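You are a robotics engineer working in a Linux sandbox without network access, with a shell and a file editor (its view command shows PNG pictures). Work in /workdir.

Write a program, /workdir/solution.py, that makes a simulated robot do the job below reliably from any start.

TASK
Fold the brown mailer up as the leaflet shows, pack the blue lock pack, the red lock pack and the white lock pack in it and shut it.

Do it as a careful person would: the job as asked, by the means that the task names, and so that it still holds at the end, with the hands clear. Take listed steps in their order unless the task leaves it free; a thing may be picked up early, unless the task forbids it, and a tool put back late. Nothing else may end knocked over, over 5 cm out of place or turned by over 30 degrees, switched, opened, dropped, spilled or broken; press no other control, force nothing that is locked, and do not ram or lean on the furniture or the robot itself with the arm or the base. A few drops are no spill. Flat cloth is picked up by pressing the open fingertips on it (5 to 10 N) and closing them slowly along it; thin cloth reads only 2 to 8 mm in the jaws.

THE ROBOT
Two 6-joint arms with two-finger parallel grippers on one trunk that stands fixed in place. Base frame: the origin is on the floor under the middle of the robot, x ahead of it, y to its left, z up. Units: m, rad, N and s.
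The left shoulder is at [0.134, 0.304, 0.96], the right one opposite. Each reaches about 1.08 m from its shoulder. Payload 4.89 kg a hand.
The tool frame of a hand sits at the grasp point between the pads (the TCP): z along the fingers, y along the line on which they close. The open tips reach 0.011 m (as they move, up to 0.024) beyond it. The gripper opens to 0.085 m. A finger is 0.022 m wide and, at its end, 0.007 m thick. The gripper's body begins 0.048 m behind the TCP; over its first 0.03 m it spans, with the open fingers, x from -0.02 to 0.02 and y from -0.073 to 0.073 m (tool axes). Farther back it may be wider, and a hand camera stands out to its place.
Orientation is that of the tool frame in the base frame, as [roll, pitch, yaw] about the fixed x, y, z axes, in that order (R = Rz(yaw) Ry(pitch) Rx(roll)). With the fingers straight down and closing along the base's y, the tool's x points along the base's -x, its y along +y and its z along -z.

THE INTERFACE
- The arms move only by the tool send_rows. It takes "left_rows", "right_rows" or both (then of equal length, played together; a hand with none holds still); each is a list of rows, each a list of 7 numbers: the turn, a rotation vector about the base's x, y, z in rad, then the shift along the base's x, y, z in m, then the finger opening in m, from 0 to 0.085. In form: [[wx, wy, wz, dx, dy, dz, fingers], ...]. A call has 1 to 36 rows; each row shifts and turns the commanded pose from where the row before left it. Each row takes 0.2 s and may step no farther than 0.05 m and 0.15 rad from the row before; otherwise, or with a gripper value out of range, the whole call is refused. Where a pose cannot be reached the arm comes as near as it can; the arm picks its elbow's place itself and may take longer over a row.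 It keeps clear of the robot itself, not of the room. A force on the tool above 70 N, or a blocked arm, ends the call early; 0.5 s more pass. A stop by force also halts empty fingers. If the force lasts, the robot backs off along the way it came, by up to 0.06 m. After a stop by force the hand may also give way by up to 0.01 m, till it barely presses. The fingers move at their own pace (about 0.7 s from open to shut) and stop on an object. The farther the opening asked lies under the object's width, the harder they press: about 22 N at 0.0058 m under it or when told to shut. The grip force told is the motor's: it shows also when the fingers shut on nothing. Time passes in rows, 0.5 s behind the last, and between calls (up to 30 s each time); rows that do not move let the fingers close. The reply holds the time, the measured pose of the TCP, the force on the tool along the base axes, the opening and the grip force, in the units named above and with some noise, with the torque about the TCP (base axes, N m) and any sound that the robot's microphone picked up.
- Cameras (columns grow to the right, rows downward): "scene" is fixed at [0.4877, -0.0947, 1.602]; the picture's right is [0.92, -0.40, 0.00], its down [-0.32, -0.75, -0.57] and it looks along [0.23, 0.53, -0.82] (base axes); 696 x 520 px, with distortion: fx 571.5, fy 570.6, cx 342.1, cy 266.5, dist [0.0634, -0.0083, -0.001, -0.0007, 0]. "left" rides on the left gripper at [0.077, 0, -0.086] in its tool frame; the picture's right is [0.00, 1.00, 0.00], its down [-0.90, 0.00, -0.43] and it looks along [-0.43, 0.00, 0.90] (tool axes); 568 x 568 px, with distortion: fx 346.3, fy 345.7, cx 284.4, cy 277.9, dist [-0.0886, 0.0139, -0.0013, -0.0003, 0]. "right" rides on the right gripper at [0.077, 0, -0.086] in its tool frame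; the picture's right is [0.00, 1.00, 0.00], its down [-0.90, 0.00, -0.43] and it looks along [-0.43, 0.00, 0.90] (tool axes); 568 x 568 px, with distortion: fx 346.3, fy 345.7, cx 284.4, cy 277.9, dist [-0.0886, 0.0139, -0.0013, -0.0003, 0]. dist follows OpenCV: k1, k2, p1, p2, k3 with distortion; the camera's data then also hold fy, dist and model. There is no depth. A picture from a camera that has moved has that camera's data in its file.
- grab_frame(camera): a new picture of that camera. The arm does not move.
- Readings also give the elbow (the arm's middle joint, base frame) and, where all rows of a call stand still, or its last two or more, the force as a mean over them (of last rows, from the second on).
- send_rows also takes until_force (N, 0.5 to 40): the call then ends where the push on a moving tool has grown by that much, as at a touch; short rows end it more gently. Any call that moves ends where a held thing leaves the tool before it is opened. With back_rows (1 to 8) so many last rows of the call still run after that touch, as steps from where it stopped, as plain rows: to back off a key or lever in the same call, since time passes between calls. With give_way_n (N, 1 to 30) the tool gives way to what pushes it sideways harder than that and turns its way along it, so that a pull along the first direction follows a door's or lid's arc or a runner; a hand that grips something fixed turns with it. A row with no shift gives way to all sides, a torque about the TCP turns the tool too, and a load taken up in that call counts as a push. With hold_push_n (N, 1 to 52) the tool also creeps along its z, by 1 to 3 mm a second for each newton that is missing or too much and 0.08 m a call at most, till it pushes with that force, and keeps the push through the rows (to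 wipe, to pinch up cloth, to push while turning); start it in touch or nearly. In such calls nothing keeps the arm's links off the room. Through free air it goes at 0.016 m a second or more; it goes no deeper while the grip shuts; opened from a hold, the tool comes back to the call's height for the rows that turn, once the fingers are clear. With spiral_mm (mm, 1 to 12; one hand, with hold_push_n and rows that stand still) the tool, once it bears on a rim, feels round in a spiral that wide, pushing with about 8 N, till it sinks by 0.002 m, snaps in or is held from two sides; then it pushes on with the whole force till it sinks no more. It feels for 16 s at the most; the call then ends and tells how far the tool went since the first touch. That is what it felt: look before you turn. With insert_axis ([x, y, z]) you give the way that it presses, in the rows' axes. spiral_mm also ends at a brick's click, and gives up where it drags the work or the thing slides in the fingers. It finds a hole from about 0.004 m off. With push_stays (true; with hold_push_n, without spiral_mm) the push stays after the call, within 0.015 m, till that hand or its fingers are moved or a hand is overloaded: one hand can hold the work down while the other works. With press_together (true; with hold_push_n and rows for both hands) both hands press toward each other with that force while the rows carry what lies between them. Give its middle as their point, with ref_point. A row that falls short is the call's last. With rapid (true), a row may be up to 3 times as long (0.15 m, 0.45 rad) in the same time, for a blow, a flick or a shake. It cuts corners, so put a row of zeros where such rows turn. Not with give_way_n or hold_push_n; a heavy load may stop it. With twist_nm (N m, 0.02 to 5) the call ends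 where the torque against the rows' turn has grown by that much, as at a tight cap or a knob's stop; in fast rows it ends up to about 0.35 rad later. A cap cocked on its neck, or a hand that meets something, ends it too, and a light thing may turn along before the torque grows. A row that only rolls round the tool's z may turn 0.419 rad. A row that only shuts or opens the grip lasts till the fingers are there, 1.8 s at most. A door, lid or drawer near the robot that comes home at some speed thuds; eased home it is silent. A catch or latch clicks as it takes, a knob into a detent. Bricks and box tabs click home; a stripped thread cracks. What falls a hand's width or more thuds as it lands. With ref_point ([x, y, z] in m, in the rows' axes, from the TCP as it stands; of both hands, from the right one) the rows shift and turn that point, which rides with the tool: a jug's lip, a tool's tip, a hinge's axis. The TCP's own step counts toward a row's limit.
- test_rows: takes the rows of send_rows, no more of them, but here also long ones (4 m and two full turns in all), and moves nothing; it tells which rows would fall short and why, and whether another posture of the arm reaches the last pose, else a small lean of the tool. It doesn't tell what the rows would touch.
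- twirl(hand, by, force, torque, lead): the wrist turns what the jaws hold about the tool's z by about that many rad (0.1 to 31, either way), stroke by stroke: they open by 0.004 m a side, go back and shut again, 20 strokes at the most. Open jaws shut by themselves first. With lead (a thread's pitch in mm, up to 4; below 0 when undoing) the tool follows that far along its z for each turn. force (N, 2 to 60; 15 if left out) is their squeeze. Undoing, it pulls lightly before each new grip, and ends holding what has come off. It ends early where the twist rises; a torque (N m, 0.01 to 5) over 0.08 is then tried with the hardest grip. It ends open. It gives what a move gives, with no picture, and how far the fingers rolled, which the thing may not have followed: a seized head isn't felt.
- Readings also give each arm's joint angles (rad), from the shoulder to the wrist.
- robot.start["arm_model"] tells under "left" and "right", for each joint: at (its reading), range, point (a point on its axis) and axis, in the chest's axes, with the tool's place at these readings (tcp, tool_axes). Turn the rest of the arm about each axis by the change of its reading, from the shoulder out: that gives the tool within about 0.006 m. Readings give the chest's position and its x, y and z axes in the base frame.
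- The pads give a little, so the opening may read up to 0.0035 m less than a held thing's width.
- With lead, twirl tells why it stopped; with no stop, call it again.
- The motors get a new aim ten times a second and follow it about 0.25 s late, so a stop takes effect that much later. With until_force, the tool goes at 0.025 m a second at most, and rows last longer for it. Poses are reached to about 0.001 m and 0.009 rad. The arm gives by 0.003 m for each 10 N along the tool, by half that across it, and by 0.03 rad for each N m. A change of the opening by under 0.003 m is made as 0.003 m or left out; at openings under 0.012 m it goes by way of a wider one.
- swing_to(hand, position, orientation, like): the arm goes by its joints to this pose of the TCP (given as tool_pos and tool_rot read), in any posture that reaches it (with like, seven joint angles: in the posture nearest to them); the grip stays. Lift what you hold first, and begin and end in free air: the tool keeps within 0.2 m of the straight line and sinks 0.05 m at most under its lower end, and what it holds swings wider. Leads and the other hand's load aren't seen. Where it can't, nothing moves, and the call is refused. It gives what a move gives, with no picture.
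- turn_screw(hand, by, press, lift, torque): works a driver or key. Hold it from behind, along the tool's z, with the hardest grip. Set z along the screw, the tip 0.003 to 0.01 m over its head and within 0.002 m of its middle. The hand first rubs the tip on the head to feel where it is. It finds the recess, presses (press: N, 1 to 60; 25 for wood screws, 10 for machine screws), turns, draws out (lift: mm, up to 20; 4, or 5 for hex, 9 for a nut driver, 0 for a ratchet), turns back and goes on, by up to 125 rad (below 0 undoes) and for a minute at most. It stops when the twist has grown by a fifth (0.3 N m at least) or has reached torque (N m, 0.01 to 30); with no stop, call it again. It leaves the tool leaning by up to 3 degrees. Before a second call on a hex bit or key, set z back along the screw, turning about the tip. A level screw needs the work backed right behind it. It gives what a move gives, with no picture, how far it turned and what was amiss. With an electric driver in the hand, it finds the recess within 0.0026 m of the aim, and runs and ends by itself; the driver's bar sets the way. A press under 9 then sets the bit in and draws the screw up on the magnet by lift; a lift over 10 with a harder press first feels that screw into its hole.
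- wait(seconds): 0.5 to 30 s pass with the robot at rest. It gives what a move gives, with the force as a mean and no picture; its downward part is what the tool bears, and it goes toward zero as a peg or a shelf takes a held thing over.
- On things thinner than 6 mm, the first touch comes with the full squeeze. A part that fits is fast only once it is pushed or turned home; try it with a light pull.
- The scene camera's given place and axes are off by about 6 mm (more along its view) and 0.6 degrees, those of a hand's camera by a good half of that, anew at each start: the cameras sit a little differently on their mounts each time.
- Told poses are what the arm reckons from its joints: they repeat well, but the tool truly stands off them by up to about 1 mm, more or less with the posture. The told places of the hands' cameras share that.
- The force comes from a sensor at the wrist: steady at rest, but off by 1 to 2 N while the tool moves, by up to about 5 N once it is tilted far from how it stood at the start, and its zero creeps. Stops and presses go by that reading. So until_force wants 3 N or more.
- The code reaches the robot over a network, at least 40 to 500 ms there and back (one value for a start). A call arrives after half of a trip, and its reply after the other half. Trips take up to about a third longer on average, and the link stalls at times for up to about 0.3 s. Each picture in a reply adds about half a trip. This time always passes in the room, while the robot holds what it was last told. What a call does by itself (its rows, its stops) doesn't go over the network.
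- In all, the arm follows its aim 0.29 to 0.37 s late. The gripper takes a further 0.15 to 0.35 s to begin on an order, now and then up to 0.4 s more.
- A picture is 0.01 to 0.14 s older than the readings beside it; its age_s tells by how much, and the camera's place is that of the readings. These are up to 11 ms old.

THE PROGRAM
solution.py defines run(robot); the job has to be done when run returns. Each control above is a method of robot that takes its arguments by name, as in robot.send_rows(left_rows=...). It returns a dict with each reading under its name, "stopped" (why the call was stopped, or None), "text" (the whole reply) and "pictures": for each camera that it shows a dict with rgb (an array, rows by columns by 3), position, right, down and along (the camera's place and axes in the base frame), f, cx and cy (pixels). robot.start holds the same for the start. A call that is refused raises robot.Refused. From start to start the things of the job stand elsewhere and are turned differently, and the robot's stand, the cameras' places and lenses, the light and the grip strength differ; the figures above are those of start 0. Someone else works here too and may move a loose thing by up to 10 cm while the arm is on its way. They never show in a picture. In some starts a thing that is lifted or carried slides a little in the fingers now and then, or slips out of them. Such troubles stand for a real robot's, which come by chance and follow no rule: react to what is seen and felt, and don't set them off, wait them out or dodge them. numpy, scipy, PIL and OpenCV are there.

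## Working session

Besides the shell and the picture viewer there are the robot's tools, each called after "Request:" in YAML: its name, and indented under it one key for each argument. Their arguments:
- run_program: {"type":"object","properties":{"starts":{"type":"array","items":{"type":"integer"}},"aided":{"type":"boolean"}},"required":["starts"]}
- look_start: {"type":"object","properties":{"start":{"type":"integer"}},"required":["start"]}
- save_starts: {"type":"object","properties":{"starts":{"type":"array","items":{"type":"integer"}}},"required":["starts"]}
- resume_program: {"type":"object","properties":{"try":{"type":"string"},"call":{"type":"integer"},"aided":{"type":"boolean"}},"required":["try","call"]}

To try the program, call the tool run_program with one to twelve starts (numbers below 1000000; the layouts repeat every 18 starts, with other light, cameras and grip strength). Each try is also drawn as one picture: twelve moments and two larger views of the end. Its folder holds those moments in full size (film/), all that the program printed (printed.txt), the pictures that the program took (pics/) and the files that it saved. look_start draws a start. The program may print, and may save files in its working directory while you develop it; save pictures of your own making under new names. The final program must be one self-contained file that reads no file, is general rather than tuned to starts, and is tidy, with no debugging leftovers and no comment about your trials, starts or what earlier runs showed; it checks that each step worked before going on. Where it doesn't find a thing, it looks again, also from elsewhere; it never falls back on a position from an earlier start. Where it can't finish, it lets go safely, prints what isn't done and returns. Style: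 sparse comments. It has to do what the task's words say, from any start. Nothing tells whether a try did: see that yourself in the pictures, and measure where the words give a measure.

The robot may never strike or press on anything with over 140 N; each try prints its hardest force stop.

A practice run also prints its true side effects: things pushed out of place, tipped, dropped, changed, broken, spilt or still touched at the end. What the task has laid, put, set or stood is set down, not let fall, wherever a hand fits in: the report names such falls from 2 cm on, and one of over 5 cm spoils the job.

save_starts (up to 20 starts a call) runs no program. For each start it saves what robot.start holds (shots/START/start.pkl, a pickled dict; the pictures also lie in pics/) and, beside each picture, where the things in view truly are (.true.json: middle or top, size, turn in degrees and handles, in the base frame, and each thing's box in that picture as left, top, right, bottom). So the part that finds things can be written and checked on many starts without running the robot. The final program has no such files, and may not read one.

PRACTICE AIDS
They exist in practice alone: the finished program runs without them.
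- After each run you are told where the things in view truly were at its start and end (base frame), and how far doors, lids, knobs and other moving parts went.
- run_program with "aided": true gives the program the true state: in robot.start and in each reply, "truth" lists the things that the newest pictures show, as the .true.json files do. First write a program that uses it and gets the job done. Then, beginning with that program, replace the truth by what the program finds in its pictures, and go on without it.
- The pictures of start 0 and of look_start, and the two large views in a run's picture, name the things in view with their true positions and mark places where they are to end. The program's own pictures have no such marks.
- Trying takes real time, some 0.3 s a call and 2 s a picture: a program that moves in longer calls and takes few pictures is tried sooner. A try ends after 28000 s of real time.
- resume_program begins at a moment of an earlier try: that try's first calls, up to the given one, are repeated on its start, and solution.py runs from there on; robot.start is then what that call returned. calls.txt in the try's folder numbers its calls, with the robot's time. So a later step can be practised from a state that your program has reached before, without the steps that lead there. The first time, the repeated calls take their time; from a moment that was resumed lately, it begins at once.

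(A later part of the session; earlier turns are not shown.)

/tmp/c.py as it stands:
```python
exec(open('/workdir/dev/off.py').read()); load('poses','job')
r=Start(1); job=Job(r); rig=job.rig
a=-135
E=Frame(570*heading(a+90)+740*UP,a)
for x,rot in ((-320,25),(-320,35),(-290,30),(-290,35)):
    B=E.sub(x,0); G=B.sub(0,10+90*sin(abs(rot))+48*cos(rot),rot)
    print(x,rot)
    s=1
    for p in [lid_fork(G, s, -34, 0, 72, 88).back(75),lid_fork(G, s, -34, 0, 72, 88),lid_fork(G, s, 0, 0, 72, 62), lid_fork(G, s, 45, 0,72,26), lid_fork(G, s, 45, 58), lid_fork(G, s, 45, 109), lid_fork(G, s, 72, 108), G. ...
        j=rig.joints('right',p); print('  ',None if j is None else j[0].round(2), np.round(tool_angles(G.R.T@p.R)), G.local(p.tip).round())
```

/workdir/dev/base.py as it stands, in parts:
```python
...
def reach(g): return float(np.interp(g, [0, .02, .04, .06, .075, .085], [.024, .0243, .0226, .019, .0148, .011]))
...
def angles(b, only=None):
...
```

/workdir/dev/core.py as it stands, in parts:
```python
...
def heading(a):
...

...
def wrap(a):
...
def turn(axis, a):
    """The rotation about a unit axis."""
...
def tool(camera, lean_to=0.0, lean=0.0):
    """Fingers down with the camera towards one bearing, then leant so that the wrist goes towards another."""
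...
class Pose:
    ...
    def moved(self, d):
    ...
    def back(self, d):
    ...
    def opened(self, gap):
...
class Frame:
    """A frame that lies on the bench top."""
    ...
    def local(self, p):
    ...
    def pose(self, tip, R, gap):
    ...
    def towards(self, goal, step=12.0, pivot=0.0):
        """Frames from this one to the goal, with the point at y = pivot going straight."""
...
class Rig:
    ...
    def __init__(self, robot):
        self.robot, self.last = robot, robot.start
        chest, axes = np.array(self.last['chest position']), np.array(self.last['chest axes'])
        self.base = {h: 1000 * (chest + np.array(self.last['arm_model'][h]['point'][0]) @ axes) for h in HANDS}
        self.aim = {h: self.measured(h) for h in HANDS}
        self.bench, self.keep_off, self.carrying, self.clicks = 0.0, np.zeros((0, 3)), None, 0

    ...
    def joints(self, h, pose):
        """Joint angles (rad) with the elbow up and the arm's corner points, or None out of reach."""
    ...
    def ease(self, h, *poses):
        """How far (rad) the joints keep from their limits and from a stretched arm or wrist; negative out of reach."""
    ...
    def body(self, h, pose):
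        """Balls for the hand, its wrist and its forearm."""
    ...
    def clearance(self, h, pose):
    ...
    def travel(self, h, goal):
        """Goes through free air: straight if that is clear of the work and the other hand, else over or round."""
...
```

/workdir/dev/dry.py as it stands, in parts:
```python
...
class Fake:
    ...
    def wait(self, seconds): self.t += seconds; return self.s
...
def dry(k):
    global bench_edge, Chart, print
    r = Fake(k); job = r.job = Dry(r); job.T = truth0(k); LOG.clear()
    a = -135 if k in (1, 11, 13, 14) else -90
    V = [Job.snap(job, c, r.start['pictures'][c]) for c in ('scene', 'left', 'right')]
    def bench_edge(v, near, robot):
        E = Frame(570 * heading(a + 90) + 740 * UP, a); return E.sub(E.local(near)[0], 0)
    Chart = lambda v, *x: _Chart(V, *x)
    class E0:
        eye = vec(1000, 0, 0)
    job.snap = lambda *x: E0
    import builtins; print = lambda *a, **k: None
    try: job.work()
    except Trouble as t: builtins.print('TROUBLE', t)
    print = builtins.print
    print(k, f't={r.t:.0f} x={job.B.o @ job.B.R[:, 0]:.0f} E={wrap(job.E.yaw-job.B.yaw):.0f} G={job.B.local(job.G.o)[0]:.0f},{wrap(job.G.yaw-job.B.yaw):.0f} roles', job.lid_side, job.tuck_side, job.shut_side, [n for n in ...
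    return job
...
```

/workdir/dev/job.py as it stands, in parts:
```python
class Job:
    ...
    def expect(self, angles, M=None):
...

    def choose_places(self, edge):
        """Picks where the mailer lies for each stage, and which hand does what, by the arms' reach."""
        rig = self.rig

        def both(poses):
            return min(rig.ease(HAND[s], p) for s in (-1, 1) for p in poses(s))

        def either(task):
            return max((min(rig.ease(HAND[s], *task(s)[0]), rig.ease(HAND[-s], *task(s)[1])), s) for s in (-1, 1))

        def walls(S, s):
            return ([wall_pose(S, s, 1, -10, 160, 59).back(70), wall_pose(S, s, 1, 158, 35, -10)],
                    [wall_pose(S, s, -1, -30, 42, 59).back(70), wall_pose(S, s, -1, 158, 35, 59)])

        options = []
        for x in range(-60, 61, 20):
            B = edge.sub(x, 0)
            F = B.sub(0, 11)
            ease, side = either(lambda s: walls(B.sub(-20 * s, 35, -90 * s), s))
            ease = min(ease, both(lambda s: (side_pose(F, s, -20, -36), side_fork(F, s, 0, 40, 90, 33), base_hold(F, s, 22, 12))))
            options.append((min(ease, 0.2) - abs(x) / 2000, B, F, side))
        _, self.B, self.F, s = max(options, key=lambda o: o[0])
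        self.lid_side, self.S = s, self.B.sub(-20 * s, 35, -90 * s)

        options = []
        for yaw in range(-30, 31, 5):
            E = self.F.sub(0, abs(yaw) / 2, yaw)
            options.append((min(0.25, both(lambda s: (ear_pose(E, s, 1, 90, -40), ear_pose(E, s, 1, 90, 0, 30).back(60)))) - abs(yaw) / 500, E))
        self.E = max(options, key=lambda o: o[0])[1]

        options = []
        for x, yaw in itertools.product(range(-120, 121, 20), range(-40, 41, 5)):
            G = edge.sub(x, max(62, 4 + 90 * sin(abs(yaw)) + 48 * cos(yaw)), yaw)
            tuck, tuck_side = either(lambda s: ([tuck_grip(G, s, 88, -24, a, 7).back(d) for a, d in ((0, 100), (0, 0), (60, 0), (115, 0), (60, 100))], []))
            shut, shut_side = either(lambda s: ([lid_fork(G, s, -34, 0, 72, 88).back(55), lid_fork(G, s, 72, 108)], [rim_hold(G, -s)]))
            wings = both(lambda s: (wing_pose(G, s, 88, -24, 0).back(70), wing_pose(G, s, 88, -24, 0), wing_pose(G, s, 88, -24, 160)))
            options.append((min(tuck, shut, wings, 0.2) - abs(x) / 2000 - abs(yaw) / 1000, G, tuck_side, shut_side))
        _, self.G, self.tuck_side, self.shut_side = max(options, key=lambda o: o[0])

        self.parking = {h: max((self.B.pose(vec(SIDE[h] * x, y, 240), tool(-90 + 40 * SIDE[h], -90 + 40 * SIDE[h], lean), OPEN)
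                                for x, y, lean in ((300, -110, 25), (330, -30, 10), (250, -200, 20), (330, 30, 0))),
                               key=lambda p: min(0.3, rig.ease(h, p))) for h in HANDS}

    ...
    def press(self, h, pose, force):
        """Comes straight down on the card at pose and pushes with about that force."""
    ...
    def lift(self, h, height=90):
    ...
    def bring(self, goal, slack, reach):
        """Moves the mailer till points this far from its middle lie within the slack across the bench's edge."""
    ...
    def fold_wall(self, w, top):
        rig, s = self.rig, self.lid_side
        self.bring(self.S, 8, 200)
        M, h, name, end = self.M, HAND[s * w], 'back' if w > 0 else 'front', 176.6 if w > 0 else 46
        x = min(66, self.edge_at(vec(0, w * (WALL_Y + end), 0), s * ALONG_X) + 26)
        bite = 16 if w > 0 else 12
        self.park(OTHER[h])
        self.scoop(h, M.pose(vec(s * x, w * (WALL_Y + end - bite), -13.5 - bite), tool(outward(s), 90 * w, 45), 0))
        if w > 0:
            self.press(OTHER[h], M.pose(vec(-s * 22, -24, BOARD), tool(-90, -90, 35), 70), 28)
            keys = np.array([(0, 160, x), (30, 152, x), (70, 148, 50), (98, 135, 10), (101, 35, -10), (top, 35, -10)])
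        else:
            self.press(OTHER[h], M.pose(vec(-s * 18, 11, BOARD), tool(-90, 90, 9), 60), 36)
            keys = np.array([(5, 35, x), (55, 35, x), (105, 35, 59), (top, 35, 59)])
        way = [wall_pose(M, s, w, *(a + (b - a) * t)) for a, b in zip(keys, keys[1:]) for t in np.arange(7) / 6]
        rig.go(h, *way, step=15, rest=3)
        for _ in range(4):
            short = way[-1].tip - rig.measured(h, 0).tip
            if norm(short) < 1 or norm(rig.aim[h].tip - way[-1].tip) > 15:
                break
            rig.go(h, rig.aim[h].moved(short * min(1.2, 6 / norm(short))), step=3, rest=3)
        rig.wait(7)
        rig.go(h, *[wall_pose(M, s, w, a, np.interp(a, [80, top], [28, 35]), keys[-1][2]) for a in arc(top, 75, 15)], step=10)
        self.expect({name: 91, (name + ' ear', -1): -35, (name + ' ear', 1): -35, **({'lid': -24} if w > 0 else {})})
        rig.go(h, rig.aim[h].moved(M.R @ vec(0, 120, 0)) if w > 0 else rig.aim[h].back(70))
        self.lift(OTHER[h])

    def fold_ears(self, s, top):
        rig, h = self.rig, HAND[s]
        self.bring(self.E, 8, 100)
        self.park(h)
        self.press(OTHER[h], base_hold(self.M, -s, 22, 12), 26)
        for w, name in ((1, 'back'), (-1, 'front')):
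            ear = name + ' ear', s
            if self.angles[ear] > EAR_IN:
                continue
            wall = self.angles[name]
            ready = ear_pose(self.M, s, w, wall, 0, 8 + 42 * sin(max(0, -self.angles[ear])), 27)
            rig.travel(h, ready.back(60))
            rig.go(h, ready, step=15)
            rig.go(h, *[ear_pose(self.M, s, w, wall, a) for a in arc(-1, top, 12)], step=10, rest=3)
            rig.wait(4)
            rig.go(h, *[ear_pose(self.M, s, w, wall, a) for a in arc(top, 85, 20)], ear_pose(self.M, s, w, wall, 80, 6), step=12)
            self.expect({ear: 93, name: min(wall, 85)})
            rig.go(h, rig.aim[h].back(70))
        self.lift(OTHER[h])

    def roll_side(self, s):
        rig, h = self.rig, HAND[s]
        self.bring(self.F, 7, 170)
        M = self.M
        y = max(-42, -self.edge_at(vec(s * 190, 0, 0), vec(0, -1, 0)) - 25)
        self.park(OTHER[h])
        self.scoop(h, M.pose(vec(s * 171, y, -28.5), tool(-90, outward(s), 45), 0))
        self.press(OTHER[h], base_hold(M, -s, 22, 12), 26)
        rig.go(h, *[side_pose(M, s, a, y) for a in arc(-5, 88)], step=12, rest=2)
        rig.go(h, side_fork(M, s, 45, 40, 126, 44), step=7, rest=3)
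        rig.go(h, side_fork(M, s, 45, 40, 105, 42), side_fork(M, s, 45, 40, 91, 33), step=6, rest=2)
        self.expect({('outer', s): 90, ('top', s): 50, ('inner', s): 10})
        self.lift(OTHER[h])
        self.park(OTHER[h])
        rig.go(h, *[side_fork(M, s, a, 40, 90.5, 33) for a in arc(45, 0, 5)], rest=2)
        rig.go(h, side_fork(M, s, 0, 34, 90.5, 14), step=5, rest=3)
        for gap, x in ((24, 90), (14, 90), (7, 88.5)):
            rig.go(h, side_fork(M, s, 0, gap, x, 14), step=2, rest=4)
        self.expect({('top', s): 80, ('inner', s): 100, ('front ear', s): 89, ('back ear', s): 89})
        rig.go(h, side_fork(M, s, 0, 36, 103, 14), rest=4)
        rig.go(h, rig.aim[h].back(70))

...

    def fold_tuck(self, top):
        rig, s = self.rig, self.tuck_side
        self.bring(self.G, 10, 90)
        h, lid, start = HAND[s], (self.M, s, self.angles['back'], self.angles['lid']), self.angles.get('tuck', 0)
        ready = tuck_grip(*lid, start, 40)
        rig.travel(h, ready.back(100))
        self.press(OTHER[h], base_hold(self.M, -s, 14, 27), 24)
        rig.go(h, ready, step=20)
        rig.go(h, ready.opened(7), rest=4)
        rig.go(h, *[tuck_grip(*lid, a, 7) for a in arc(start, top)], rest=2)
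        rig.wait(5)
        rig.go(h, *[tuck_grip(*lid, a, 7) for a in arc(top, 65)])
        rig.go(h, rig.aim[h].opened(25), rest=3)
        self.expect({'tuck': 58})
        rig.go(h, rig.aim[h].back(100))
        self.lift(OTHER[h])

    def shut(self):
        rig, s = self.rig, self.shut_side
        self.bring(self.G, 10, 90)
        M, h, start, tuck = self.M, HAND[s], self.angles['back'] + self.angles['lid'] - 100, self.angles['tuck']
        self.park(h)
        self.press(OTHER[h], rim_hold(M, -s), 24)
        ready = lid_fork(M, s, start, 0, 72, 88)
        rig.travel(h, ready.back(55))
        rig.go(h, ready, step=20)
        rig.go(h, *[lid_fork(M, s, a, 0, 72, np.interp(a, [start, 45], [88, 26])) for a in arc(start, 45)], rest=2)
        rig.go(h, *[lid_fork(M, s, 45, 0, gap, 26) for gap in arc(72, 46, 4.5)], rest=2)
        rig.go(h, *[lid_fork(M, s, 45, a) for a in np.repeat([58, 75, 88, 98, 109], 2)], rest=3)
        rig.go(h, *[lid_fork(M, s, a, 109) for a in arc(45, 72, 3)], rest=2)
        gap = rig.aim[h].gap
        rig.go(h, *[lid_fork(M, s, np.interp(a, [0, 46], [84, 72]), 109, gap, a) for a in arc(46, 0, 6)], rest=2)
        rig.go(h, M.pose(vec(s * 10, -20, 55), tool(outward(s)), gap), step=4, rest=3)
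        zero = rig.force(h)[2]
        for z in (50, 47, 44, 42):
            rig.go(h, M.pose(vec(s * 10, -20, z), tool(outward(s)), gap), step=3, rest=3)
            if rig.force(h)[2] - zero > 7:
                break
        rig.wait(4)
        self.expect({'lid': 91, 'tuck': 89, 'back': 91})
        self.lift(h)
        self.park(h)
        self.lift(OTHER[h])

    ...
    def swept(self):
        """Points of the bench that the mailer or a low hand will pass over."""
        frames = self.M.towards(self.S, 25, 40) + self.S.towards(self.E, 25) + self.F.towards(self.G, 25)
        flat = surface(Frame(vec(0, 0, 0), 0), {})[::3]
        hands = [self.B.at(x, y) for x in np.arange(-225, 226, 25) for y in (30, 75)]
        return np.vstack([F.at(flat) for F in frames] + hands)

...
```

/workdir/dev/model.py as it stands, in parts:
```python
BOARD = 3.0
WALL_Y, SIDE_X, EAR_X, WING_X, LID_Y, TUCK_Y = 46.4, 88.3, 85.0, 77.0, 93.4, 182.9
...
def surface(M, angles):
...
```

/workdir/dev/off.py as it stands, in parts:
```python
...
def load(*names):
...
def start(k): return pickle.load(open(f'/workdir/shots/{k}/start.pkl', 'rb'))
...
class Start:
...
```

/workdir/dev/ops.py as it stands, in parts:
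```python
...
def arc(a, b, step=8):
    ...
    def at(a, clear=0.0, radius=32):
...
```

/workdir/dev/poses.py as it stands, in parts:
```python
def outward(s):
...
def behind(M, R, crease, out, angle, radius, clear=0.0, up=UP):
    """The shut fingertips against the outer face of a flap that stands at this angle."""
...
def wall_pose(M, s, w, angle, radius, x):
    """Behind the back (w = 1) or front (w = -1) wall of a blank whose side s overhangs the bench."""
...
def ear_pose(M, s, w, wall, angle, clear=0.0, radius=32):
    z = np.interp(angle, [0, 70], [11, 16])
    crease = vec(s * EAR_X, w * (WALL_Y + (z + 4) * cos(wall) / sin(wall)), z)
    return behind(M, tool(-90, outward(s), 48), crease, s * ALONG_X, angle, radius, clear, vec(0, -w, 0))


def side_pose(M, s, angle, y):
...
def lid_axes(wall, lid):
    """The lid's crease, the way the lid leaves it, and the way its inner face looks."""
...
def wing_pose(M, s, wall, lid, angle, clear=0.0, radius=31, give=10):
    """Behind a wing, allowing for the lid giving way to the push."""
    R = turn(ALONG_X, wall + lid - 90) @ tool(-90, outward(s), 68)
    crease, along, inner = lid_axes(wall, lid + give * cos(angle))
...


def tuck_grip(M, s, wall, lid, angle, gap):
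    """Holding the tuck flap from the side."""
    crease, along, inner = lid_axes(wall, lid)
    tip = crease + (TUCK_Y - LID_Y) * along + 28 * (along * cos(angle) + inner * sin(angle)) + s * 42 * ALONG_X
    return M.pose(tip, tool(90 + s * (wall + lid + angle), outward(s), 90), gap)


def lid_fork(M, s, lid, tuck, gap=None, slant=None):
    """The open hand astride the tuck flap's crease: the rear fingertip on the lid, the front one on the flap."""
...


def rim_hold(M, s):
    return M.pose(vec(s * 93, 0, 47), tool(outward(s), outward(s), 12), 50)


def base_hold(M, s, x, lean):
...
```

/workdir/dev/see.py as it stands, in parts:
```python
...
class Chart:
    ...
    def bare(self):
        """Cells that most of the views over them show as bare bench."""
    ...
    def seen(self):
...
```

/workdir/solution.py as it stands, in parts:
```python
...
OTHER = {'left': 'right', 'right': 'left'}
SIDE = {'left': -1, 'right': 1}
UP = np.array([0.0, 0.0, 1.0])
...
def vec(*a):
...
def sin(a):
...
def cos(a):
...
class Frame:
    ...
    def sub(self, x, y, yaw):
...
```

```bash
cd /workdir/dev; python3 - <<'E'
s=open('poses.py').read()
s=s.replace("""    return behind(M, tool(-90, outward(s), 48), crease, s * ALONG_X, angle, radius, clear, vec(0, -w, 0))""",
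"""    R = turn(UP, -s * 22 * (w > 0)) @ tool(-90, outward(s), 48)
    return behind(M, R, crease, s * ALONG_X, angle, radius, clear, vec(0, -w, 0))""")
s=s.replace("R = turn(ALONG_X, wall + lid - 90) @ tool(-90, outward(s), 68)","R = turn(ALONG_X, wall + lid - 90) @ turn(UP, -s * 33) @ tool(-90, outward(s), 68)")
s=s.replace("def tuck_grip(M, s, wall, lid, angle, gap):","def tuck_grip(M, s, flip, wall, lid, angle, gap):")
s=s.replace("tool(90 + s * (wall + lid + angle), outward(s), 90)","tool(90 + flip + s * (wall + lid + angle), outward(s), 90)")
s=s.replace("def rim_hold(M, s):",'''def wall_hold(M, s, w):
    if w > 0:
        return M.pose(vec(-s * 22, -24, BOARD), tool(-90, -90, 35), 70)
    return M.pose(vec(-s * 18, 11, BOARD), tool(-90, 90, 9), 60)


def rim_hold(M, s):''')
open('poses.py','w').write(s)
open('/tmp/c.py','w').write('''
exec(open('/workdir/dev/off.py').read()); load('poses','job')
for k in (1,0):
    r=Start(k); job=Job(r); rig=job.rig
    a=-135 if k in (1,11,13,14) else -90
    E=Frame(570*heading(a+90)+740*UP,a)
    for x in (-440,-400,-380,-360,-340,-320,-300,-260):
        B=E.sub(x,0); F,G=B.sub(0,11),B.sub(0,62)
        out=[]
        for s in (-1,1):
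            S=B.sub(-20 * s, 35, -90 * s)
            out.append(' '.join(f'{rig.ease(HAND[s*h],*p):5.2f}' for h,p in (
                (1,[wall_pose(S, s, 1, -10, 160, 59).back(70),wall_pose(S, s, 1, -10, 160, 59), wall_pose(S, s, 1, 158, 35, -10)]),(-1,[wall_hold(S,s,1),wall_hold(S,s,1).moved(90*UP)]),
                (-1,[wall_pose(S, s, -1, -30, 42, 59).back(70), wall_pose(S, s, -1, 158, 35, 59)]),
                (1,[ear_pose(F, s, 1, 90, -40),ear_pose(F, s, 1, 90, 0,30).back(60)]),(1,[ear_pose(F, s, -1, 90, -40),ear_pose(F, s, -1, 90, 0,30).back(60)]),
                (1,[side_pose(F,s,-20,-36),side_pose(F,s,-20,-36).back(75)]),
                (1,[wing_pose(G, s, 88, -24, 0).back(70),wing_pose(G, s, 88, -24, 0),wing_pose(G, s, 88, -24, 160)]),
                (1,[tuck_grip(G, s, 0, 88, -24, a, 7).back(d) for a, d in ((0, 100), (0, 0), (60, 0), (115, 0), (60, 100))]),
                (1,[tuck_grip(G, s, 180, 88, -24, a, 7).back(d) for a, d in ((0, 100), (0, 0), (60, 0), (115, 0), (60, 100))]),
                (1,[lid_fork(G, s, -34, 0, 72, 88).back(55), lid_fork(G, s, 45, 58), lid_fork(G, s, 72, 108)]),(1,[rim_hold(G, s),rim_hold(G,s).moved(90*UP)]))))
        print(x,' | '.join(out))
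''')
E
echo "      back hold front earB earF side wing tuck tuck180 fork rim"; python3 /tmp/c.py
```

```text
      back hold front earB earF side wing tuck tuck180 fork rim
-440 -1.00  0.90  0.44 -1.00  0.33 -1.00 -1.00 -1.00 -1.00 -1.00 -1.00 |  0.23 -1.00 -1.00  0.51  0.33  0.27  0.50 -1.00  0.14  0.40  1.00
-400 -1.00  0.79  0.33 -1.00  0.51 -1.00 -1.00 -1.00 -1.00 -1.00 -1.00 |  0.14 -1.00  0.22  0.41  0.22  0.17  0.41 -1.00  0.08  0.61  0.90
-380 -1.00  0.74  0.28  0.04  0.58 -1.00 -1.00 -1.00 -1.00 -1.00 -1.00 |  0.09 -0.00  0.32  0.37  0.16  0.12  0.36 -1.00  0.05  0.69  0.85
-360 -1.00  0.69  0.23  0.18  0.64  0.04 -1.00 -1.00 -1.00 -1.00 -0.00 |  0.04  0.10  0.40  0.32  0.11  0.07  0.32 -1.00  0.03  0.77  0.80
-340  0.07  0.64  0.18  0.28  0.70  0.20 -1.00 -1.00 -1.00 -1.00  0.07 | -0.01  0.17  0.47  0.28  0.05  0.02  0.28 -1.00  0.00  0.84  0.75
-320  0.21  0.59  0.13  0.35  0.75  0.30 -1.00 -1.00 -1.00 -1.00  0.12 | -0.05  0.23  0.53  0.23 -0.01 -0.02  0.23 -1.00 -0.02  0.85  0.70
-300  0.32  0.55  0.09  0.42  0.76  0.39 -1.00 -1.00 -1.00 -1.00  0.16 | -0.09  0.28  0.58  0.19 -0.06 -0.06  0.19 -1.00 -0.07  0.79  0.65
-260  0.47  0.46 -0.01  0.52  0.74  0.52  0.15 -1.00 -1.00 -1.00  0.22 | -0.15  0.34  0.67  0.10 -0.18 -0.13  0.12 -1.00 -1.00  0.68  0.56
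-440  0.84  0.44  0.84  0.71  0.84  1.00  0.57  0.36 -1.00  0.46  0.89 |  0.37  0.73  0.81  0.89  0.84  0.82  0.63 -1.00 -1.00 -1.00 -1.00
-400  0.81  0.65  0.84  0.69  0.77  0.95  0.55  0.49 -1.00  0.45  0.91 |  0.60  0.80  0.75  1.00  0.81  0.80  0.80 -1.00 -1.00 -1.00  0.32
-380  0.80  0.73  0.83  0.68  0.73  0.91  0.54  0.47 -1.00  0.46  0.90 |  0.70  0.83  0.73  1.00  0.80  0.79  0.88 -1.00 -1.00 -1.00  0.45
-360  0.78  0.81  0.82  0.67  0.70  0.88  0.53  0.44 -1.00  0.46  0.89 |  0.77  0.86  0.70  0.98  0.78  0.78  0.86 -1.00 -1.00 -1.00  0.55
-340  0.77  0.88  0.80  0.66  0.67  0.84  0.52  0.42 -1.00  0.47  0.88 |  0.75  0.87  0.68  0.96  0.77  0.76  0.84 -1.00 -0.07 -1.00  0.64
-320  0.76  0.95  0.79  0.66  0.64  0.81  0.51  0.39 -1.00  0.47  0.87 |  0.74  0.86  0.66  0.95  0.75  0.75  0.82 -1.00  0.15 -1.00  0.73
-300  0.75  0.97  0.78  0.65  0.62  0.78  0.50  0.37 -1.00  0.49  0.87 |  0.73  0.85  0.65  0.93  0.74  0.74  0.80 -1.00  0.15 -1.00  0.80
-260  0.73  0.95  0.76  0.64  0.57  0.73  0.49  0.31 -1.00  0.51  0.87 |  0.71  0.83  0.62  0.89  0.71  0.72  0.75 -1.00  0.10 -1.00  0.93
```

```bash
cd /workdir/dev; cat > /tmp/c.py <<'E'
exec(open('/workdir/dev/off.py').read()); load('poses','job')
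r=Start(1); job=Job(r); rig=job.rig
print(r.start['arm_model']['right']['range'])
E=Frame(570*heading(-45)+740*UP,-135)
def back(h,ps):
    return min((375+.35*(q:=E.local(c))[:,2]-q[:,1]-rr).min() for c,rr in (rig.body(h,p) for p in ps))
for x in (-380,-350,-320):
  for y,rot in ((11,0),(25,0),(25,10),(25,20),(45,10),(45,20),(45,30),(70,15),(80,25)):
    G=E.sub(x,y,rot); out=[]
    for s in (-1,1):
        ps=[[wing_pose(G, s, 88, -24, 0).back(70),wing_pose(G, s, 88, -24, 0),wing_pose(G, s, 88, -24, 160)],[base_hold(G,s,14,27),base_hold(G,s,14,27).moved(90*UP)]]
        if s>0: ps+=[[tuck_grip(G, s, f, 88, -24, a, 7).back(d) for a, d in ((0, 100), (0, 0), (60, 0), (115, 0), (60, 100))] for f in (0,180)]+[[lid_fork(G, s, -34, 0, 72, 88).back(55), lid_fork(G, s, 45, 58), lid_fork(G, s, 72, 108)]]
        else: ps+=[[rim_hold(G, s),rim_hold(G,s).moved(50*UP)]]
        out.append(' '.join(f'{rig.ease(HAND[s],*p):5.2f}'+(f'/{back(HAND[s],p):3.0f}' if s>0 else '') for p in ps))
    print(x,y,rot,' | '.join(out))
E
python3 /tmp/c.py
```

```text
[[-2.96706, 2.96706], [-1.65806, 1.95477], [0.0, 0.0], [0.03491, 2.86234], [-1.15192, 4.76475], [-2.96706, 2.96706], [-3.05433, 3.05433]]
-380 11 0  0.04  1.00  0.55 |  0.27/313  0.90/348 -1.00/164 -0.06/164  0.86/192
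-380 25 0 -1.00  1.00  0.46 |  0.30/299  0.91/334 -1.00/152 -0.03/152  0.82/180
-380 25 10  0.49  1.00  0.63 |  0.40/265  0.96/328 -1.00/100 -0.02/100  0.62/173
-380 25 20  0.49  1.00  0.78 |  0.53/230  0.96/322 -1.00/ 52 -1.00/ 52  0.40/173
-380 45 10  0.45  1.00  0.51 |  0.44/245  0.96/308 -1.00/ 82 -0.03/ 82  0.54/156
-380 45 20  0.49  1.00  0.68 |  0.58/210  0.98/302 -1.00/ 34 -1.00/ 34  0.30/155
-380 45 30  0.53  1.00  0.81 |  0.52/179  0.95/297 -0.05/ 28 -1.00/ 28 -1.00/188
-380 70 15  0.48  0.94  0.43 |  0.56/202  1.00/280 -1.00/ 35 -1.00/ 35  0.29/133
-380 80 25  0.51  0.87  0.54 |  0.53/159  1.00/264 -1.00/-21 -1.00/-21 -1.00/146
-350 11 0  0.25  1.00  0.60 |  0.20/313  0.91/348 -1.00/171 -0.11/171  0.91/197
-350 25 0  0.09  1.00  0.50 |  0.23/299  0.91/334 -1.00/159 -0.07/159  0.91/185
-350 25 10  0.49  1.00  0.67 |  0.34/265  0.92/328 -1.00/107 -0.08/107  0.75/177
-350 25 20  0.50  1.00  0.81 |  0.47/230  0.88/322 -1.00/ 57 -1.00/ 57  0.57/177
-350 45 10  0.49  1.00  0.55 |  0.38/245  0.93/308 -1.00/ 89 -0.09/ 89  0.68/160
-350 45 20  0.50  1.00  0.71 |  0.52/210  0.89/302 -1.00/ 39 -1.00/ 39  0.49/159
-350 45 30  0.54  1.00  0.84 |  0.50/179  0.86/297 -0.01/ 34 -1.00/ 34  0.28/166
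-350 70 15  0.49  0.94  0.47 |  0.50/202  0.94/280 -1.00/ 41 -1.00/ 41  0.48/137
-350 80 25  0.52  0.87  0.58 |  0.52/159  0.92/264 -0.06/ 32 -1.00/ 32  0.18/131
-320 11 0  0.38  1.00  0.63 |  0.13/313  0.86/348 -1.00/180 -0.15/180  0.82/202
-320 25 0  0.27  1.00  0.54 |  0.16/299  0.87/334 -1.00/167 -0.11/167  0.82/189
-320 25 10  0.49  1.00  0.70 |  0.27/265  0.83/328 -1.00/114 -1.00/114  0.76/182
-320 25 20  0.50  1.00  0.84 |  0.42/230  0.79/322 -1.00/ 64 -1.00/ 64  0.71/181
-320 45 10  0.49  1.00  0.58 |  0.32/245  0.85/308 -1.00/ 96 -1.00/ 96  0.77/164
-320 45 20  0.50  1.00  0.74 |  0.47/210  0.81/302 -1.00/ 45 -1.00/ 45  0.64/164
-320 45 30  0.55  1.00  0.87 |  0.50/179  0.78/297  0.03/ 40 -1.00/ 40  0.48/170
-320 70 15  0.49  0.93  0.51 |  0.45/202  0.85/280 -1.00/ 47 -1.00/ 47  0.63/141
-320 80 25  0.53  0.87  0.61 |  0.50/159  0.83/264 -0.02/ 36 -1.00/ 36  0.40/135
```

```bash
cd /workdir/dev; cat > /tmp/c.py <<'E'
exec(open('/workdir/dev/off.py').read()); load('poses','job')
r=Start(1); job=Job(r); rig=job.rig
E=Frame(570*heading(-45)+740*UP,-135)
for x,y,rot in ((-360,70,15),(-360,62,8)):
    G=E.sub(x,y,rot)
    for f in (0,180):
        for a, d in ((0, 100), (0, 0), (60, 0), (115, 0), (60, 100)):
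            j=rig.joints('right',tuck_grip(G, 1, f, 88, -24, a, 7).back(d)); print(rot,f,a,d,j[0].round(2), E.local(j[1][2]).round())
E
python3 /tmp/c.py
```

```text
15 0 0 100 [-0.57  0.71  1.69  0.83  0.05  0.45] [  8. 272. 254.]
15 0 0 0 [-0.39  1.14  1.51  4.22  0.13 -2.69] [-88. 246.  54.]
15 0 60 0 [-0.39  1.11  1.6   4.28  0.14  2.55] [-81. 219.  52.]
15 0 115 0 [-0.38  1.15  1.61  4.33  0.14  1.59] [-78. 207.  29.]
15 0 60 100 [-0.57  0.67  1.78  0.88  0.05 -0.59] [ 16. 245. 252.]
15 180 0 100 [-0.57  0.71  1.69  0.83  0.05 -2.69] [  8. 272. 254.]
15 180 0 0 [-0.39  1.14  1.51  4.22  0.13  0.45] [-88. 246.  54.]
15 180 60 0 [-0.39  1.11  1.6   4.28  0.14 -0.59] [-81. 219.  52.]
15 180 115 0 [-0.38  1.15  1.61  4.33  0.14 -1.55] [-78. 207.  29.]
15 180 60 100 [-0.57  0.67  1.78  0.88  0.05  2.55] [ 16. 245. 252.]
8 0 0 100 [-0.59  1.06  1.79  4.42  0.05 -2.69] [ 30. 217.  54.]
8 0 0 0 [-0.4   1.09  1.67  4.33  0.25 -2.69] [-69. 203.  54.]
8 0 60 0 [-0.38  1.07  1.74  4.39  0.26  2.55] [-65. 176.  52.]
8 0 115 0 [-0.37  1.12  1.75  4.44  0.27  1.59] [-63. 164.  29.]
8 0 60 100 [-0.59  1.04  1.87  4.49  0.06  2.55] [ 34. 190.  52.]
8 180 0 100 [-0.59  1.06  1.79  4.42  0.05  0.45] [ 30. 217.  54.]
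8 180 0 0 [-0.4   1.09  1.67  4.33  0.25  0.45] [-69. 203.  54.]
8 180 60 0 [-0.38  1.07  1.74  4.39  0.26 -0.59] [-65. 176.  52.]
8 180 115 0 [-0.37  1.12  1.75  4.44  0.27 -1.55] [-63. 164.  29.]
8 180 60 100 [-0.59  1.04  1.87  4.49  0.06 -0.59] [ 34. 190.  52.]
```

View /workdir/dev/leaf.png

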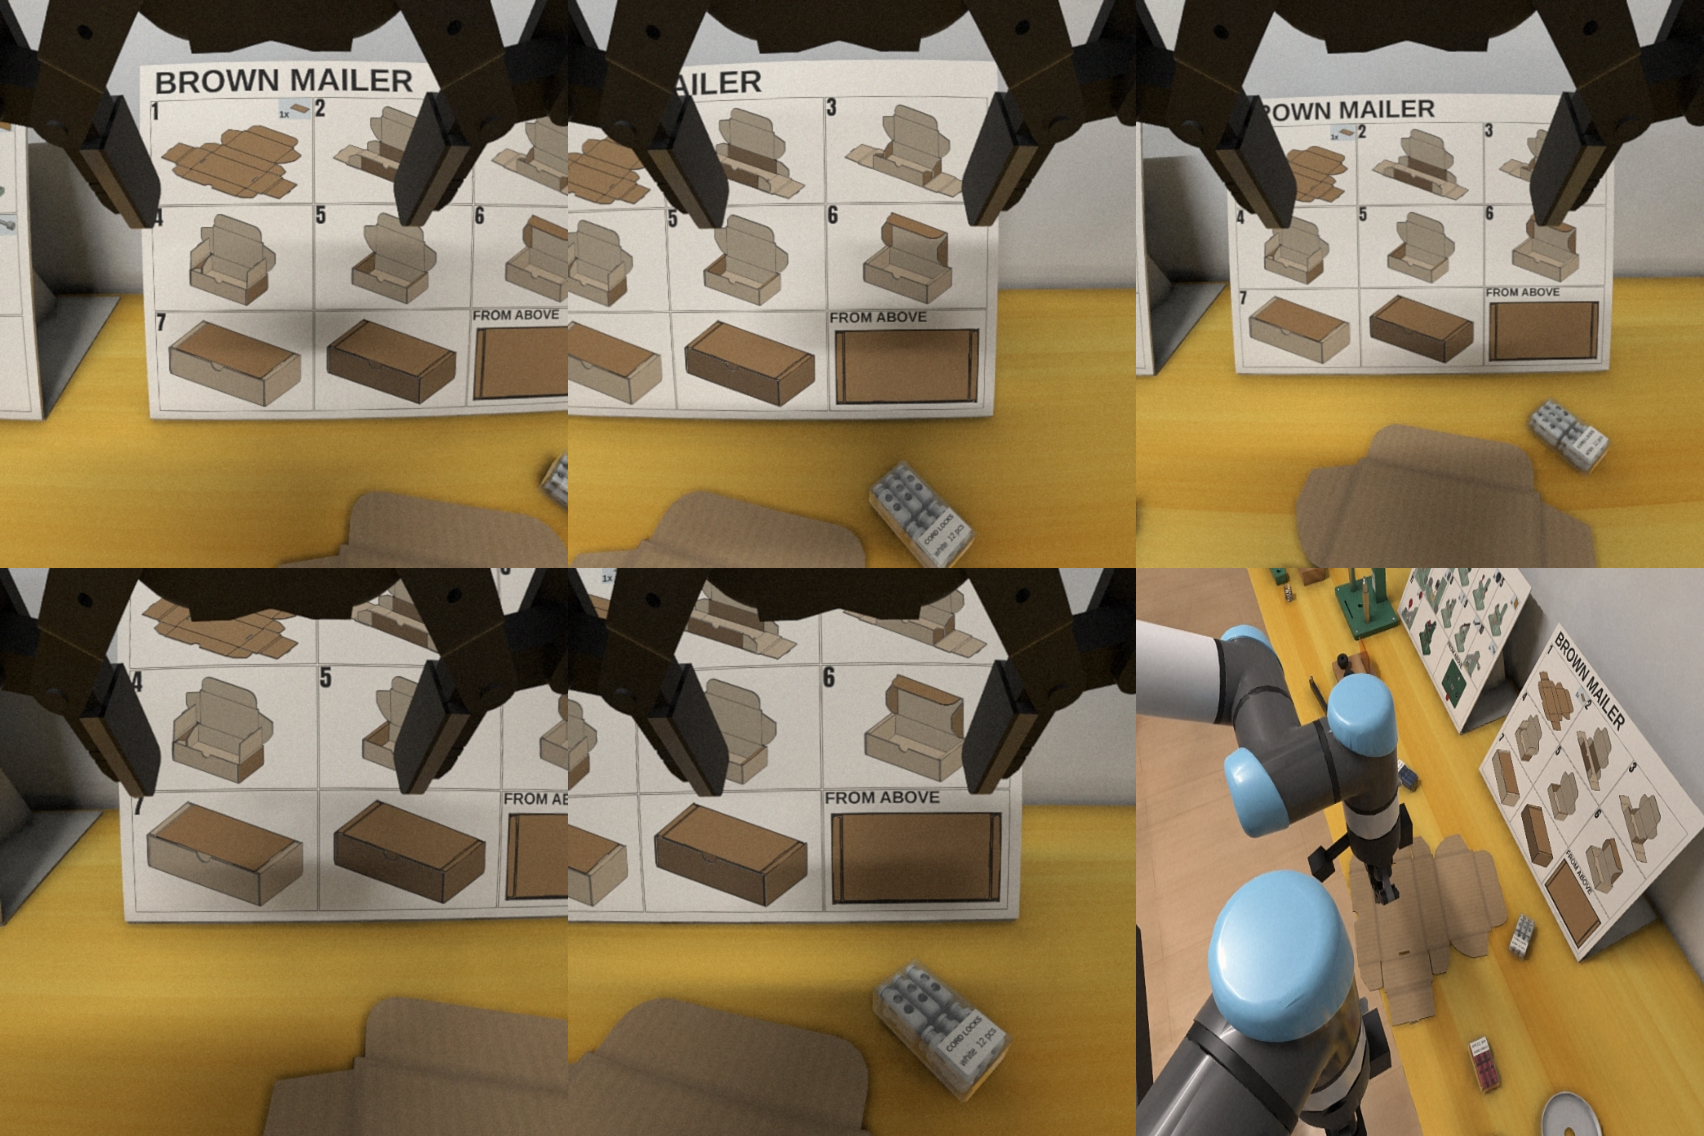

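```bash
cd /workdir/dev; grep -n "def tuck" -A32 ops2.py | head -70; ls ../shots/1/pics
```

```text
19:def tuck_pose(M, s, wall, lid, a, gap):
20-    hinge, along, inner = lid_axes(wall, lid)
21-    return M.pose(hinge + 89.5 * along + 28 * (along * cos(a) + inner * sin(a)) + vec(s * 42, 0, 0), from_side(s, wall + lid + a), gap)
22-
23-
24-def fold_wing(rig, h, M, wall, lid):
25-    s, o = SIDE[h], OTHER[h]
26-    ready = wing_pose(M, s, wall, lid, 0, 8, 27, 0)
27-    rig.travel(h, ready.back(70))
28-    rig.move(h, ready, step=25); F0 = rig.force(h)
29-    for a0, a1 in ((-1, 30), (30, 60), (60, 90), (90, 125), (125, 160), (160, 170)):
30-        rig.move(h, *[wing_pose(M, s, wall, lid, a) for a in arc(a0, a1, 10)], step=10, rest=3); say(rig, h, a1, M, F0); snap(rig, h); snap(rig)
31-    rig.wait(5)
32-    rig.move(h, *[wing_pose(M, s, wall, lid, a, give=0) for a in arc(170, 85, 20)], wing_pose(M, s, wall, lid, 80, 6, give=0), step=12)
33-    rig.move(h, rig.aim[h].back(70)); snap(rig, h, 'wing done')
34-
35-
36-def fold_tuck(rig, h, M, wall, lid):
37-    s = SIDE[h]
38-    ready = tuck_pose(M, s, wall, lid, 0, 40)
39-    rig.travel(h, ready.back(100))
40-    rig.move(h, ready, step=25)
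41-    rig.move(h, ready.opened(7), rest=4); F0 = rig.force(h); snap(rig, h)
42-    for a0, a1 in ((0, 40), (40, 80), (80, 115)):
43-        rig.move(h, *[tuck_pose(M, s, wall, lid, a, 7) for a in arc(a0, a1)], rest=3); say(rig, h, a1, M, F0); snap(rig, h); snap(rig)
44-    rig.wait(5)
45-    rig.move(h, *[tuck_pose(M, s, wall, lid, a, 7) for a in arc(115, 65)])
46-    rig.move(h, rig.aim[h].opened(25), rest=3)
47-    rig.move(h, rig.aim[h].back(100)); snap(rig, h, 'tuck done')
48-
49-
50-def hold_rim(rig, h, M, force=25):
51-    s = SIDE[h]
000_left.json
000_left.png
000_left.true.json
000_right.json
000_right.png
000_right.true.json
000_scene.json
000_scene.png
000_scene.true.json
```

```bash
cd /workdir/dev; cat > /tmp/c.py <<'E'
exec(open('/workdir/dev/off.py').read()); load('poses','job')
def tg(M,s,phi,flip,wall,lid,angle,gap):
    crease, along, inner = lid_axes(wall, lid)
    flap=along*cos(angle)+inner*sin(angle)
    z=-(flap*sin(phi)+s*ALONG_X*cos(phi)); x=flip*(flap*cos(phi)-s*ALONG_X*sin(phi))
    return M.pose(crease+(TUCK_Y-LID_Y)*along+(28-8*sin(phi))*flap+s*42*ALONG_X, np.column_stack([x,np.cross(z,x),z]),gap)
for k,x,y,rot in ((1,-360,70,15),(0,-360,62,0)):
  r=Start(k); job=Job(r); rig=job.rig
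  a=-135 if k==1 else -90
  E=Frame(570*heading(a+90)+740*UP,a); G=E.sub(x,y,rot)
  for phi in (0,30,45,60,75,90):
    out=[]
    for s in (-1,1):
      for flip in (1,-1):
        h=HAND[s]; rig.aim[OTHER[h]]=base_hold(G,-s,14,27)
        ps=[tg(G,s,phi,flip,88,l,a,7).back(d) for l,a,d in ((-24,0,60),(-24,0,0),(-38,55,0),(-52,112,0),(-30,62,0),(-30,62,60))]
        bodies=[rig.body(h,p) for p in ps]
        low=min((E.local(c)[8:,2]-rr[8:]).min() for c,rr in bodies); back=min((375+.35*(q:=E.local(c))[:,2]-q[:,1]-rr).min() for c,rr in bodies)
        rig.keep_off=surface(G,{'front':90,'back':88,'lid':-40,**{(n,t):v for t in(-1,1) for n,v in(('outer',90),('top',85),('inner',95),('front ear',90),('back ear',90))}}); rig.keep_off=rig.keep_off[rig.keep_off[:,2]<795]
        out.append(f'{rig.ease(h,*ps):5.2f} low{low:3.0f} bk{back:3.0f} cl{min(rig.clearance(h,p) for p in ps):3.0f}')
    print(k,phi,' | '.join(out))
E
python3 /tmp/c.py
```

```text
1 0 -1.00 low 61 bk221 cl 25 | -1.00 low 38 bk185 cl 25 | -1.00 low-42 bk 28 cl 25 | -0.08 low-42 bk 28 cl 25
1 30 -1.00 low 63 bk215 cl 28 | -1.00 low 63 bk215 cl 28 |  0.37 low 34 bk110 cl 28 |  0.37 low 34 bk110 cl 28
1 45 -1.00 low 77 bk210 cl 31 | -1.00 low 77 bk210 cl 31 |  0.61 low 64 bk116 cl 31 |  0.61 low 64 bk116 cl 31
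1 60 -1.00 low 94 bk204 cl  4 | -1.00 low 94 bk204 cl 26 |  0.73 low 88 bk127 cl  4 |  0.73 low 88 bk127 cl 26
1 75 -1.00 low106 bk196 cl -5 | -1.00 low106 bk196 cl 13 |  0.77 low105 bk144 cl -5 |  0.77 low105 bk144 cl 13
1 90 -1.00 low110 bk185 cl-51 | -1.00 low110 bk185 cl-51 |  0.42 low118 bk156 cl-51 |  0.42 low118 bk156 cl-51
0 0  0.44 low 61 bk186 cl 25 | -1.00 low 38 bk145 cl 25 | -1.00 low -9 bk125 cl 25 | -1.00 low -9 bk125 cl 25
0 30  0.20 low101 bk185 cl 28 | -0.13 low 81 bk185 cl 28 |  0.36 low 31 bk185 cl 28 |  0.36 low 31 bk185 cl 28
0 45  0.31 low117 bk181 cl 31 |  0.31 low100 bk181 cl 31 | -1.00 low 62 bk181 cl 31 | -1.00 low 62 bk181 cl 31
0 60  0.55 low111 bk179 cl  4 |  0.55 low111 bk179 cl 26 | -1.00 low 88 bk179 cl  4 | -1.00 low 88 bk179 cl 26
0 75  0.58 low111 bk176 cl -5 |  0.58 low111 bk176 cl 13 | -1.00 low107 bk176 cl -5 | -1.00 low107 bk176 cl 13
0 90  0.57 low111 bk174 cl-51 |  0.57 low111 bk174 cl-51 | -1.00 low123 bk174 cl-51 | -1.00 low123 bk174 cl-51
```

```bash
cd /workdir/dev; python3 - <<'E'
s=open('poses.py').read()
a=s.index("def tuck_grip("); b=s.index("def lid_fork(")
s=s[:a]+'''def tuck_grip(M, s, wall, lid, angle, gap):
    """Holding the tuck flap over its corner."""
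    crease, along, inner = lid_axes(wall, lid)
    flap = along * cos(angle) + inner * sin(angle)
    x, z = flap * cos(50) - s * ALONG_X * sin(50), -flap * sin(50) - s * ALONG_X * cos(50)
    return M.pose(crease + (TUCK_Y - LID_Y) * along + 21 * flap + s * 42 * ALONG_X, np.column_stack([x, np.cross(z, x), z]), gap)


'''+s[b:]
open('poses.py','w').write(s)
s=open('job.py').read()
a=s.index("    def choose_places(self, edge):"); b=s.index("        self.parking = {")
s=s[:a]+'''    def choose_places(self, edge):
        """Picks where the mailer lies for each stage, and which hand does what, by the arms' reach."""
        rig, self.B, shifts = self.rig, edge, range(-120, 121, 10)
        chart = self.chart
        clutter = chart.points[cv2.morphologyEx((chart.seen() & ~chart.bare()).astype(np.uint8), cv2.MORPH_OPEN, np.ones((4, 4))) > 0][::3]
        loose = np.vstack([surface(self.M, {})] + [P.at(0, y) for P in self.packs.values() for y in (-25, 0, 25)])
        clutter = np.vstack([clutter[(edge.local(clutter)[:, 1] > 20) & (cdist(clutter, loose).min(1) > 45)], edge.at(0, 1000)])

        def pick(options, task, outline):
            def score(option):
                F, s, cost = option
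                ease = min(rig.ease(HAND[side], *poses) for side, poses in task(F, s))
                return min(ease, 0.25) - cost - abs(edge.local(F.o)[0]) / 2000 - max(0, 45 - cdist(F.at(outline), clutter).min()) / 100
            return max(options, key=score)[:2]

        def walls(S, s):
            yield s, (wall_pose(S, s, 1, -10, 160, 59).back(70), wall_pose(S, s, 1, -10, 160, 59), wall_pose(S, s, 1, 158, 35, -10))
            yield -s, (wall_pose(S, s, -1, -30, 42, 59).back(70), wall_pose(S, s, -1, 158, 35, 59))
            yield -s, (wall_hold(S, s, 1), wall_hold(S, s, 1).moved(90 * UP))

        def sides(F, _):
            for s in (-1, 1):
                for pose in (side_pose(F, s, -20, -36), ear_pose(F, s, 1, 90, -20), ear_pose(F, s, -1, 90, -20)):
                    yield s, (pose, pose.back(60))

        def lid(G, s):
            for side in (-1, 1):
                yield side, (wing_pose(G, side, 88, -24, 0).back(70), wing_pose(G, side, 88, -24, 0), wing_pose(G, side, 88, -24, 160))
            yield s, (tuck_grip(G, s, 88, -24, 0, 7).back(60), tuck_grip(G, s, 88, -38, 55, 7), tuck_grip(G, s, 88, -52, 112, 7))
            yield s, (lid_fork(G, s, -40, 0, 72, 88).back(55), lid_fork(G, s, 72, 108))
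            yield -s, (rim_hold(G, -s), rim_hold(G, -s).moved(50 * UP))

        flat = surface(Frame(vec(0, 0, 0), 0), {})[::4]
        self.S, self.lid_side = pick([(edge.sub(x, 35, -90 * s), s, 0) for x in shifts for s in (-1, 1)], walls, flat)
        self.F, _ = pick([(edge.sub(x, 11), 0, 0) for x in shifts], sides, flat)
        self.G, self.near_side = pick([(edge.sub(x, max(62, 4 + 90 * sin(abs(a)) + 48 * cos(a)), a), s, abs(a) / 500)
                                       for x in shifts[::2] for a in range(-20, 21, 10) for s in (-1, 1)], lid, flat[np.abs(flat[:, 0]) < 130])
'''+s[b:]
s=s.replace("self.bring(self.E, 8, 100)","self.bring(self.F, 8, 100)").replace("self.S.towards(self.E, 25)","self.S.towards(self.F, 25)")
s=s.replace("self.B.pose(vec(SIDE[h] * x, y, 240)","self.F.pose(vec(SIDE[h] * x, y, 240)")
s=s.replace("self.tuck_side","self.near_side").replace("self.shut_side","self.near_side")
s=s.replace("""        if w > 0:
            self.press(OTHER[h], M.pose(vec(-s * 22, -24, BOARD), tool(-90, -90, 35), 70), 28)
""","""        self.press(OTHER[h], wall_hold(M, s, w), 28 if w > 0 else 36)
        if w > 0:
""").replace("""            self.press(OTHER[h], M.pose(vec(-s * 18, 11, BOARD), tool(-90, 90, 9), 60), 36)
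""","")
a=s.index("    def fold_tuck(self, top):"); b=s.index("    def shut(self):")
s=s[:a]+'''    def fold_tuck(self, top):
        rig, s = self.rig, self.near_side
        self.bring(self.G, 10, 90)
        h, start, rest = HAND[s], self.angles.get('tuck', 0), self.angles['lid']

        def grip(angle, gap=7):
            return tuck_grip(self.M, s, self.angles['back'], np.interp(angle, [max(start, 55), top], [rest, -50]), angle, gap)

        rig.travel(h, grip(start, 40).back(60))
        self.press(OTHER[h], base_hold(self.M, -s, 14, 27), 24)
        rig.go(h, grip(start, 40), step=20)
        rig.go(h, grip(start), rest=4)
        rig.go(h, *[grip(a) for a in arc(start, top)], rest=2)
        rig.wait(5)
        rig.go(h, *[grip(a) for a in arc(top, 62)])
        rig.go(h, rig.aim[h].opened(25), rest=3)
        self.expect({'tuck': 58, 'lid': -30})
        rig.go(h, rig.aim[h].back(60))
        self.lift(OTHER[h])

'''+s[b:]
s=s.replace("hands = [self.B.at(x, y) for x in np.arange(-225, 226, 25) for y in (30, 75)]","hands = [self.F.at(x, y) for x in np.arange(-225, 226, 25) for y in (20, 65)]")
open('job.py','w').write(s)
s=open('dry.py').read()
s=s.replace("""x={job.B.o @ job.B.R[:, 0]:.0f} E={wrap(job.E.yaw-job.B.yaw):.0f} G={job.B.local(job.G.o)[0]:.0f},{wrap(job.G.yaw-job.B.yaw):.0f} roles', job.lid_side, job.tuck_side, job.shut_side,""","""', [round(F.o @ job.B.R[:, 0]) for F in (job.B, job.S, job.F, job.G)], round(wrap(job.G.yaw-job.B.yaw)), job.lid_side, job.near_side,""")
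s=s.replace("v[4] < 25","v[4] < 5")
open('dry.py','w').write(s)
E
time python3 dry.py 1 13 11 14 0 6
```

```text
1 t=679  [-425, -305, -365, -365] 10 -1 1 ['move_asidere'] fold_wall1:-1.00l([-21.0, 45.0, 27.0], [-90.0, -180.0, 45.0])/34 fold_ears-1:0.06/19 roll_side1:0.06/6 roll_side-1:-1.00l([-164.0, -25.0, 25.0], [-90.0, -180.0, 45.0])/6 fold_wing-1:0.02l[0.3, 1.4, 0.2, 1.6, 0.6, 0.5]/48 shut:-0.02r[-0.1, 1.3, 0.2, 0.7, 1.2, -1.2]/-4
13 t=667  [-402, -312, -362, -362] 10 -1 1 ['move_asidere'] look:0.07/42 fold_wall1:-1.00l([-51.0, 45.0, 27.0], [-90.0, -180.0, 45.0])/34 fold_ears-1:0.08/19 roll_side1:0.06/6 roll_side-1:-0.09l[0.1, 1.5, 0.1, 1.0, 1.0, -0.8]/6 fold_wing-1:0.04l[0.3, 1.4, 0.2, 1.7, 0.6, 0.5]/48 shut:0.02r[-0.1, 1.2, 0.2, 0.7, 1.2, -1.2]/-4
11 t=659  [-356, -306, -356, -356] 10 -1 1 ['move_asidere'] fold_wall1:-1.00l([-91.0, 45.0, 27.0], [-90.0, -180.0, 45.0])/34 roll_side1:0.04r[-0.5, 0.6, 2.8, 3.6, 0.8, 0.4]/6 roll_side-1:0.01l[0.1, 1.4, 0.2, 1.1, 1.0, -0.8]/6 fold_wing-1:0.08/48 packre:0.43/-27 shut:0.11/-4
14 t=676  [-413, -303, -363, -373] 10 -1 1 ['move_asidere', 'move_asidebl'] fold_wall1:-1.00l([-31.0, 45.0, 27.0], [-90.0, -180.0, 45.0])/34 fold_ears-1:0.08/19 roll_side1:0.06/6 roll_side-1:-0.10l[0.1, 1.5, 0.1, 1.0, 1.0, -0.8]/6 fold_wing-1:-0.05l[0.3, 1.5, 0.1, 1.6, 0.6, 0.5]/48 move_asidebl:0.28/-46 packbl:0.33/-34 shut:-1.00r([46.0, 177.0, 225.0], [10.0, 100.0, 47.0])/-4
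0 t=651  [-376, -376, -376, -376] 0 -1 -1 [] survey:0.11/-20 fold_ears-1:0.08/19 roll_side-1:0.08/6 shut:0.07/-4
6 t=649  [356, 356, 356, 356] 0 -1 1 [] survey:0.18/-6 look:-1.00l([-11.0, 53.0, 126.0], [0.0, -180.0, 9.0])/57 fold_wall-1:-1.00l([-11.0, 53.0, 93.0], [0.0, -180.0, 9.0])/15 shut:0.06/-4
real	0m10.892s
user	0m11.389s
sys	0m0.487s
```

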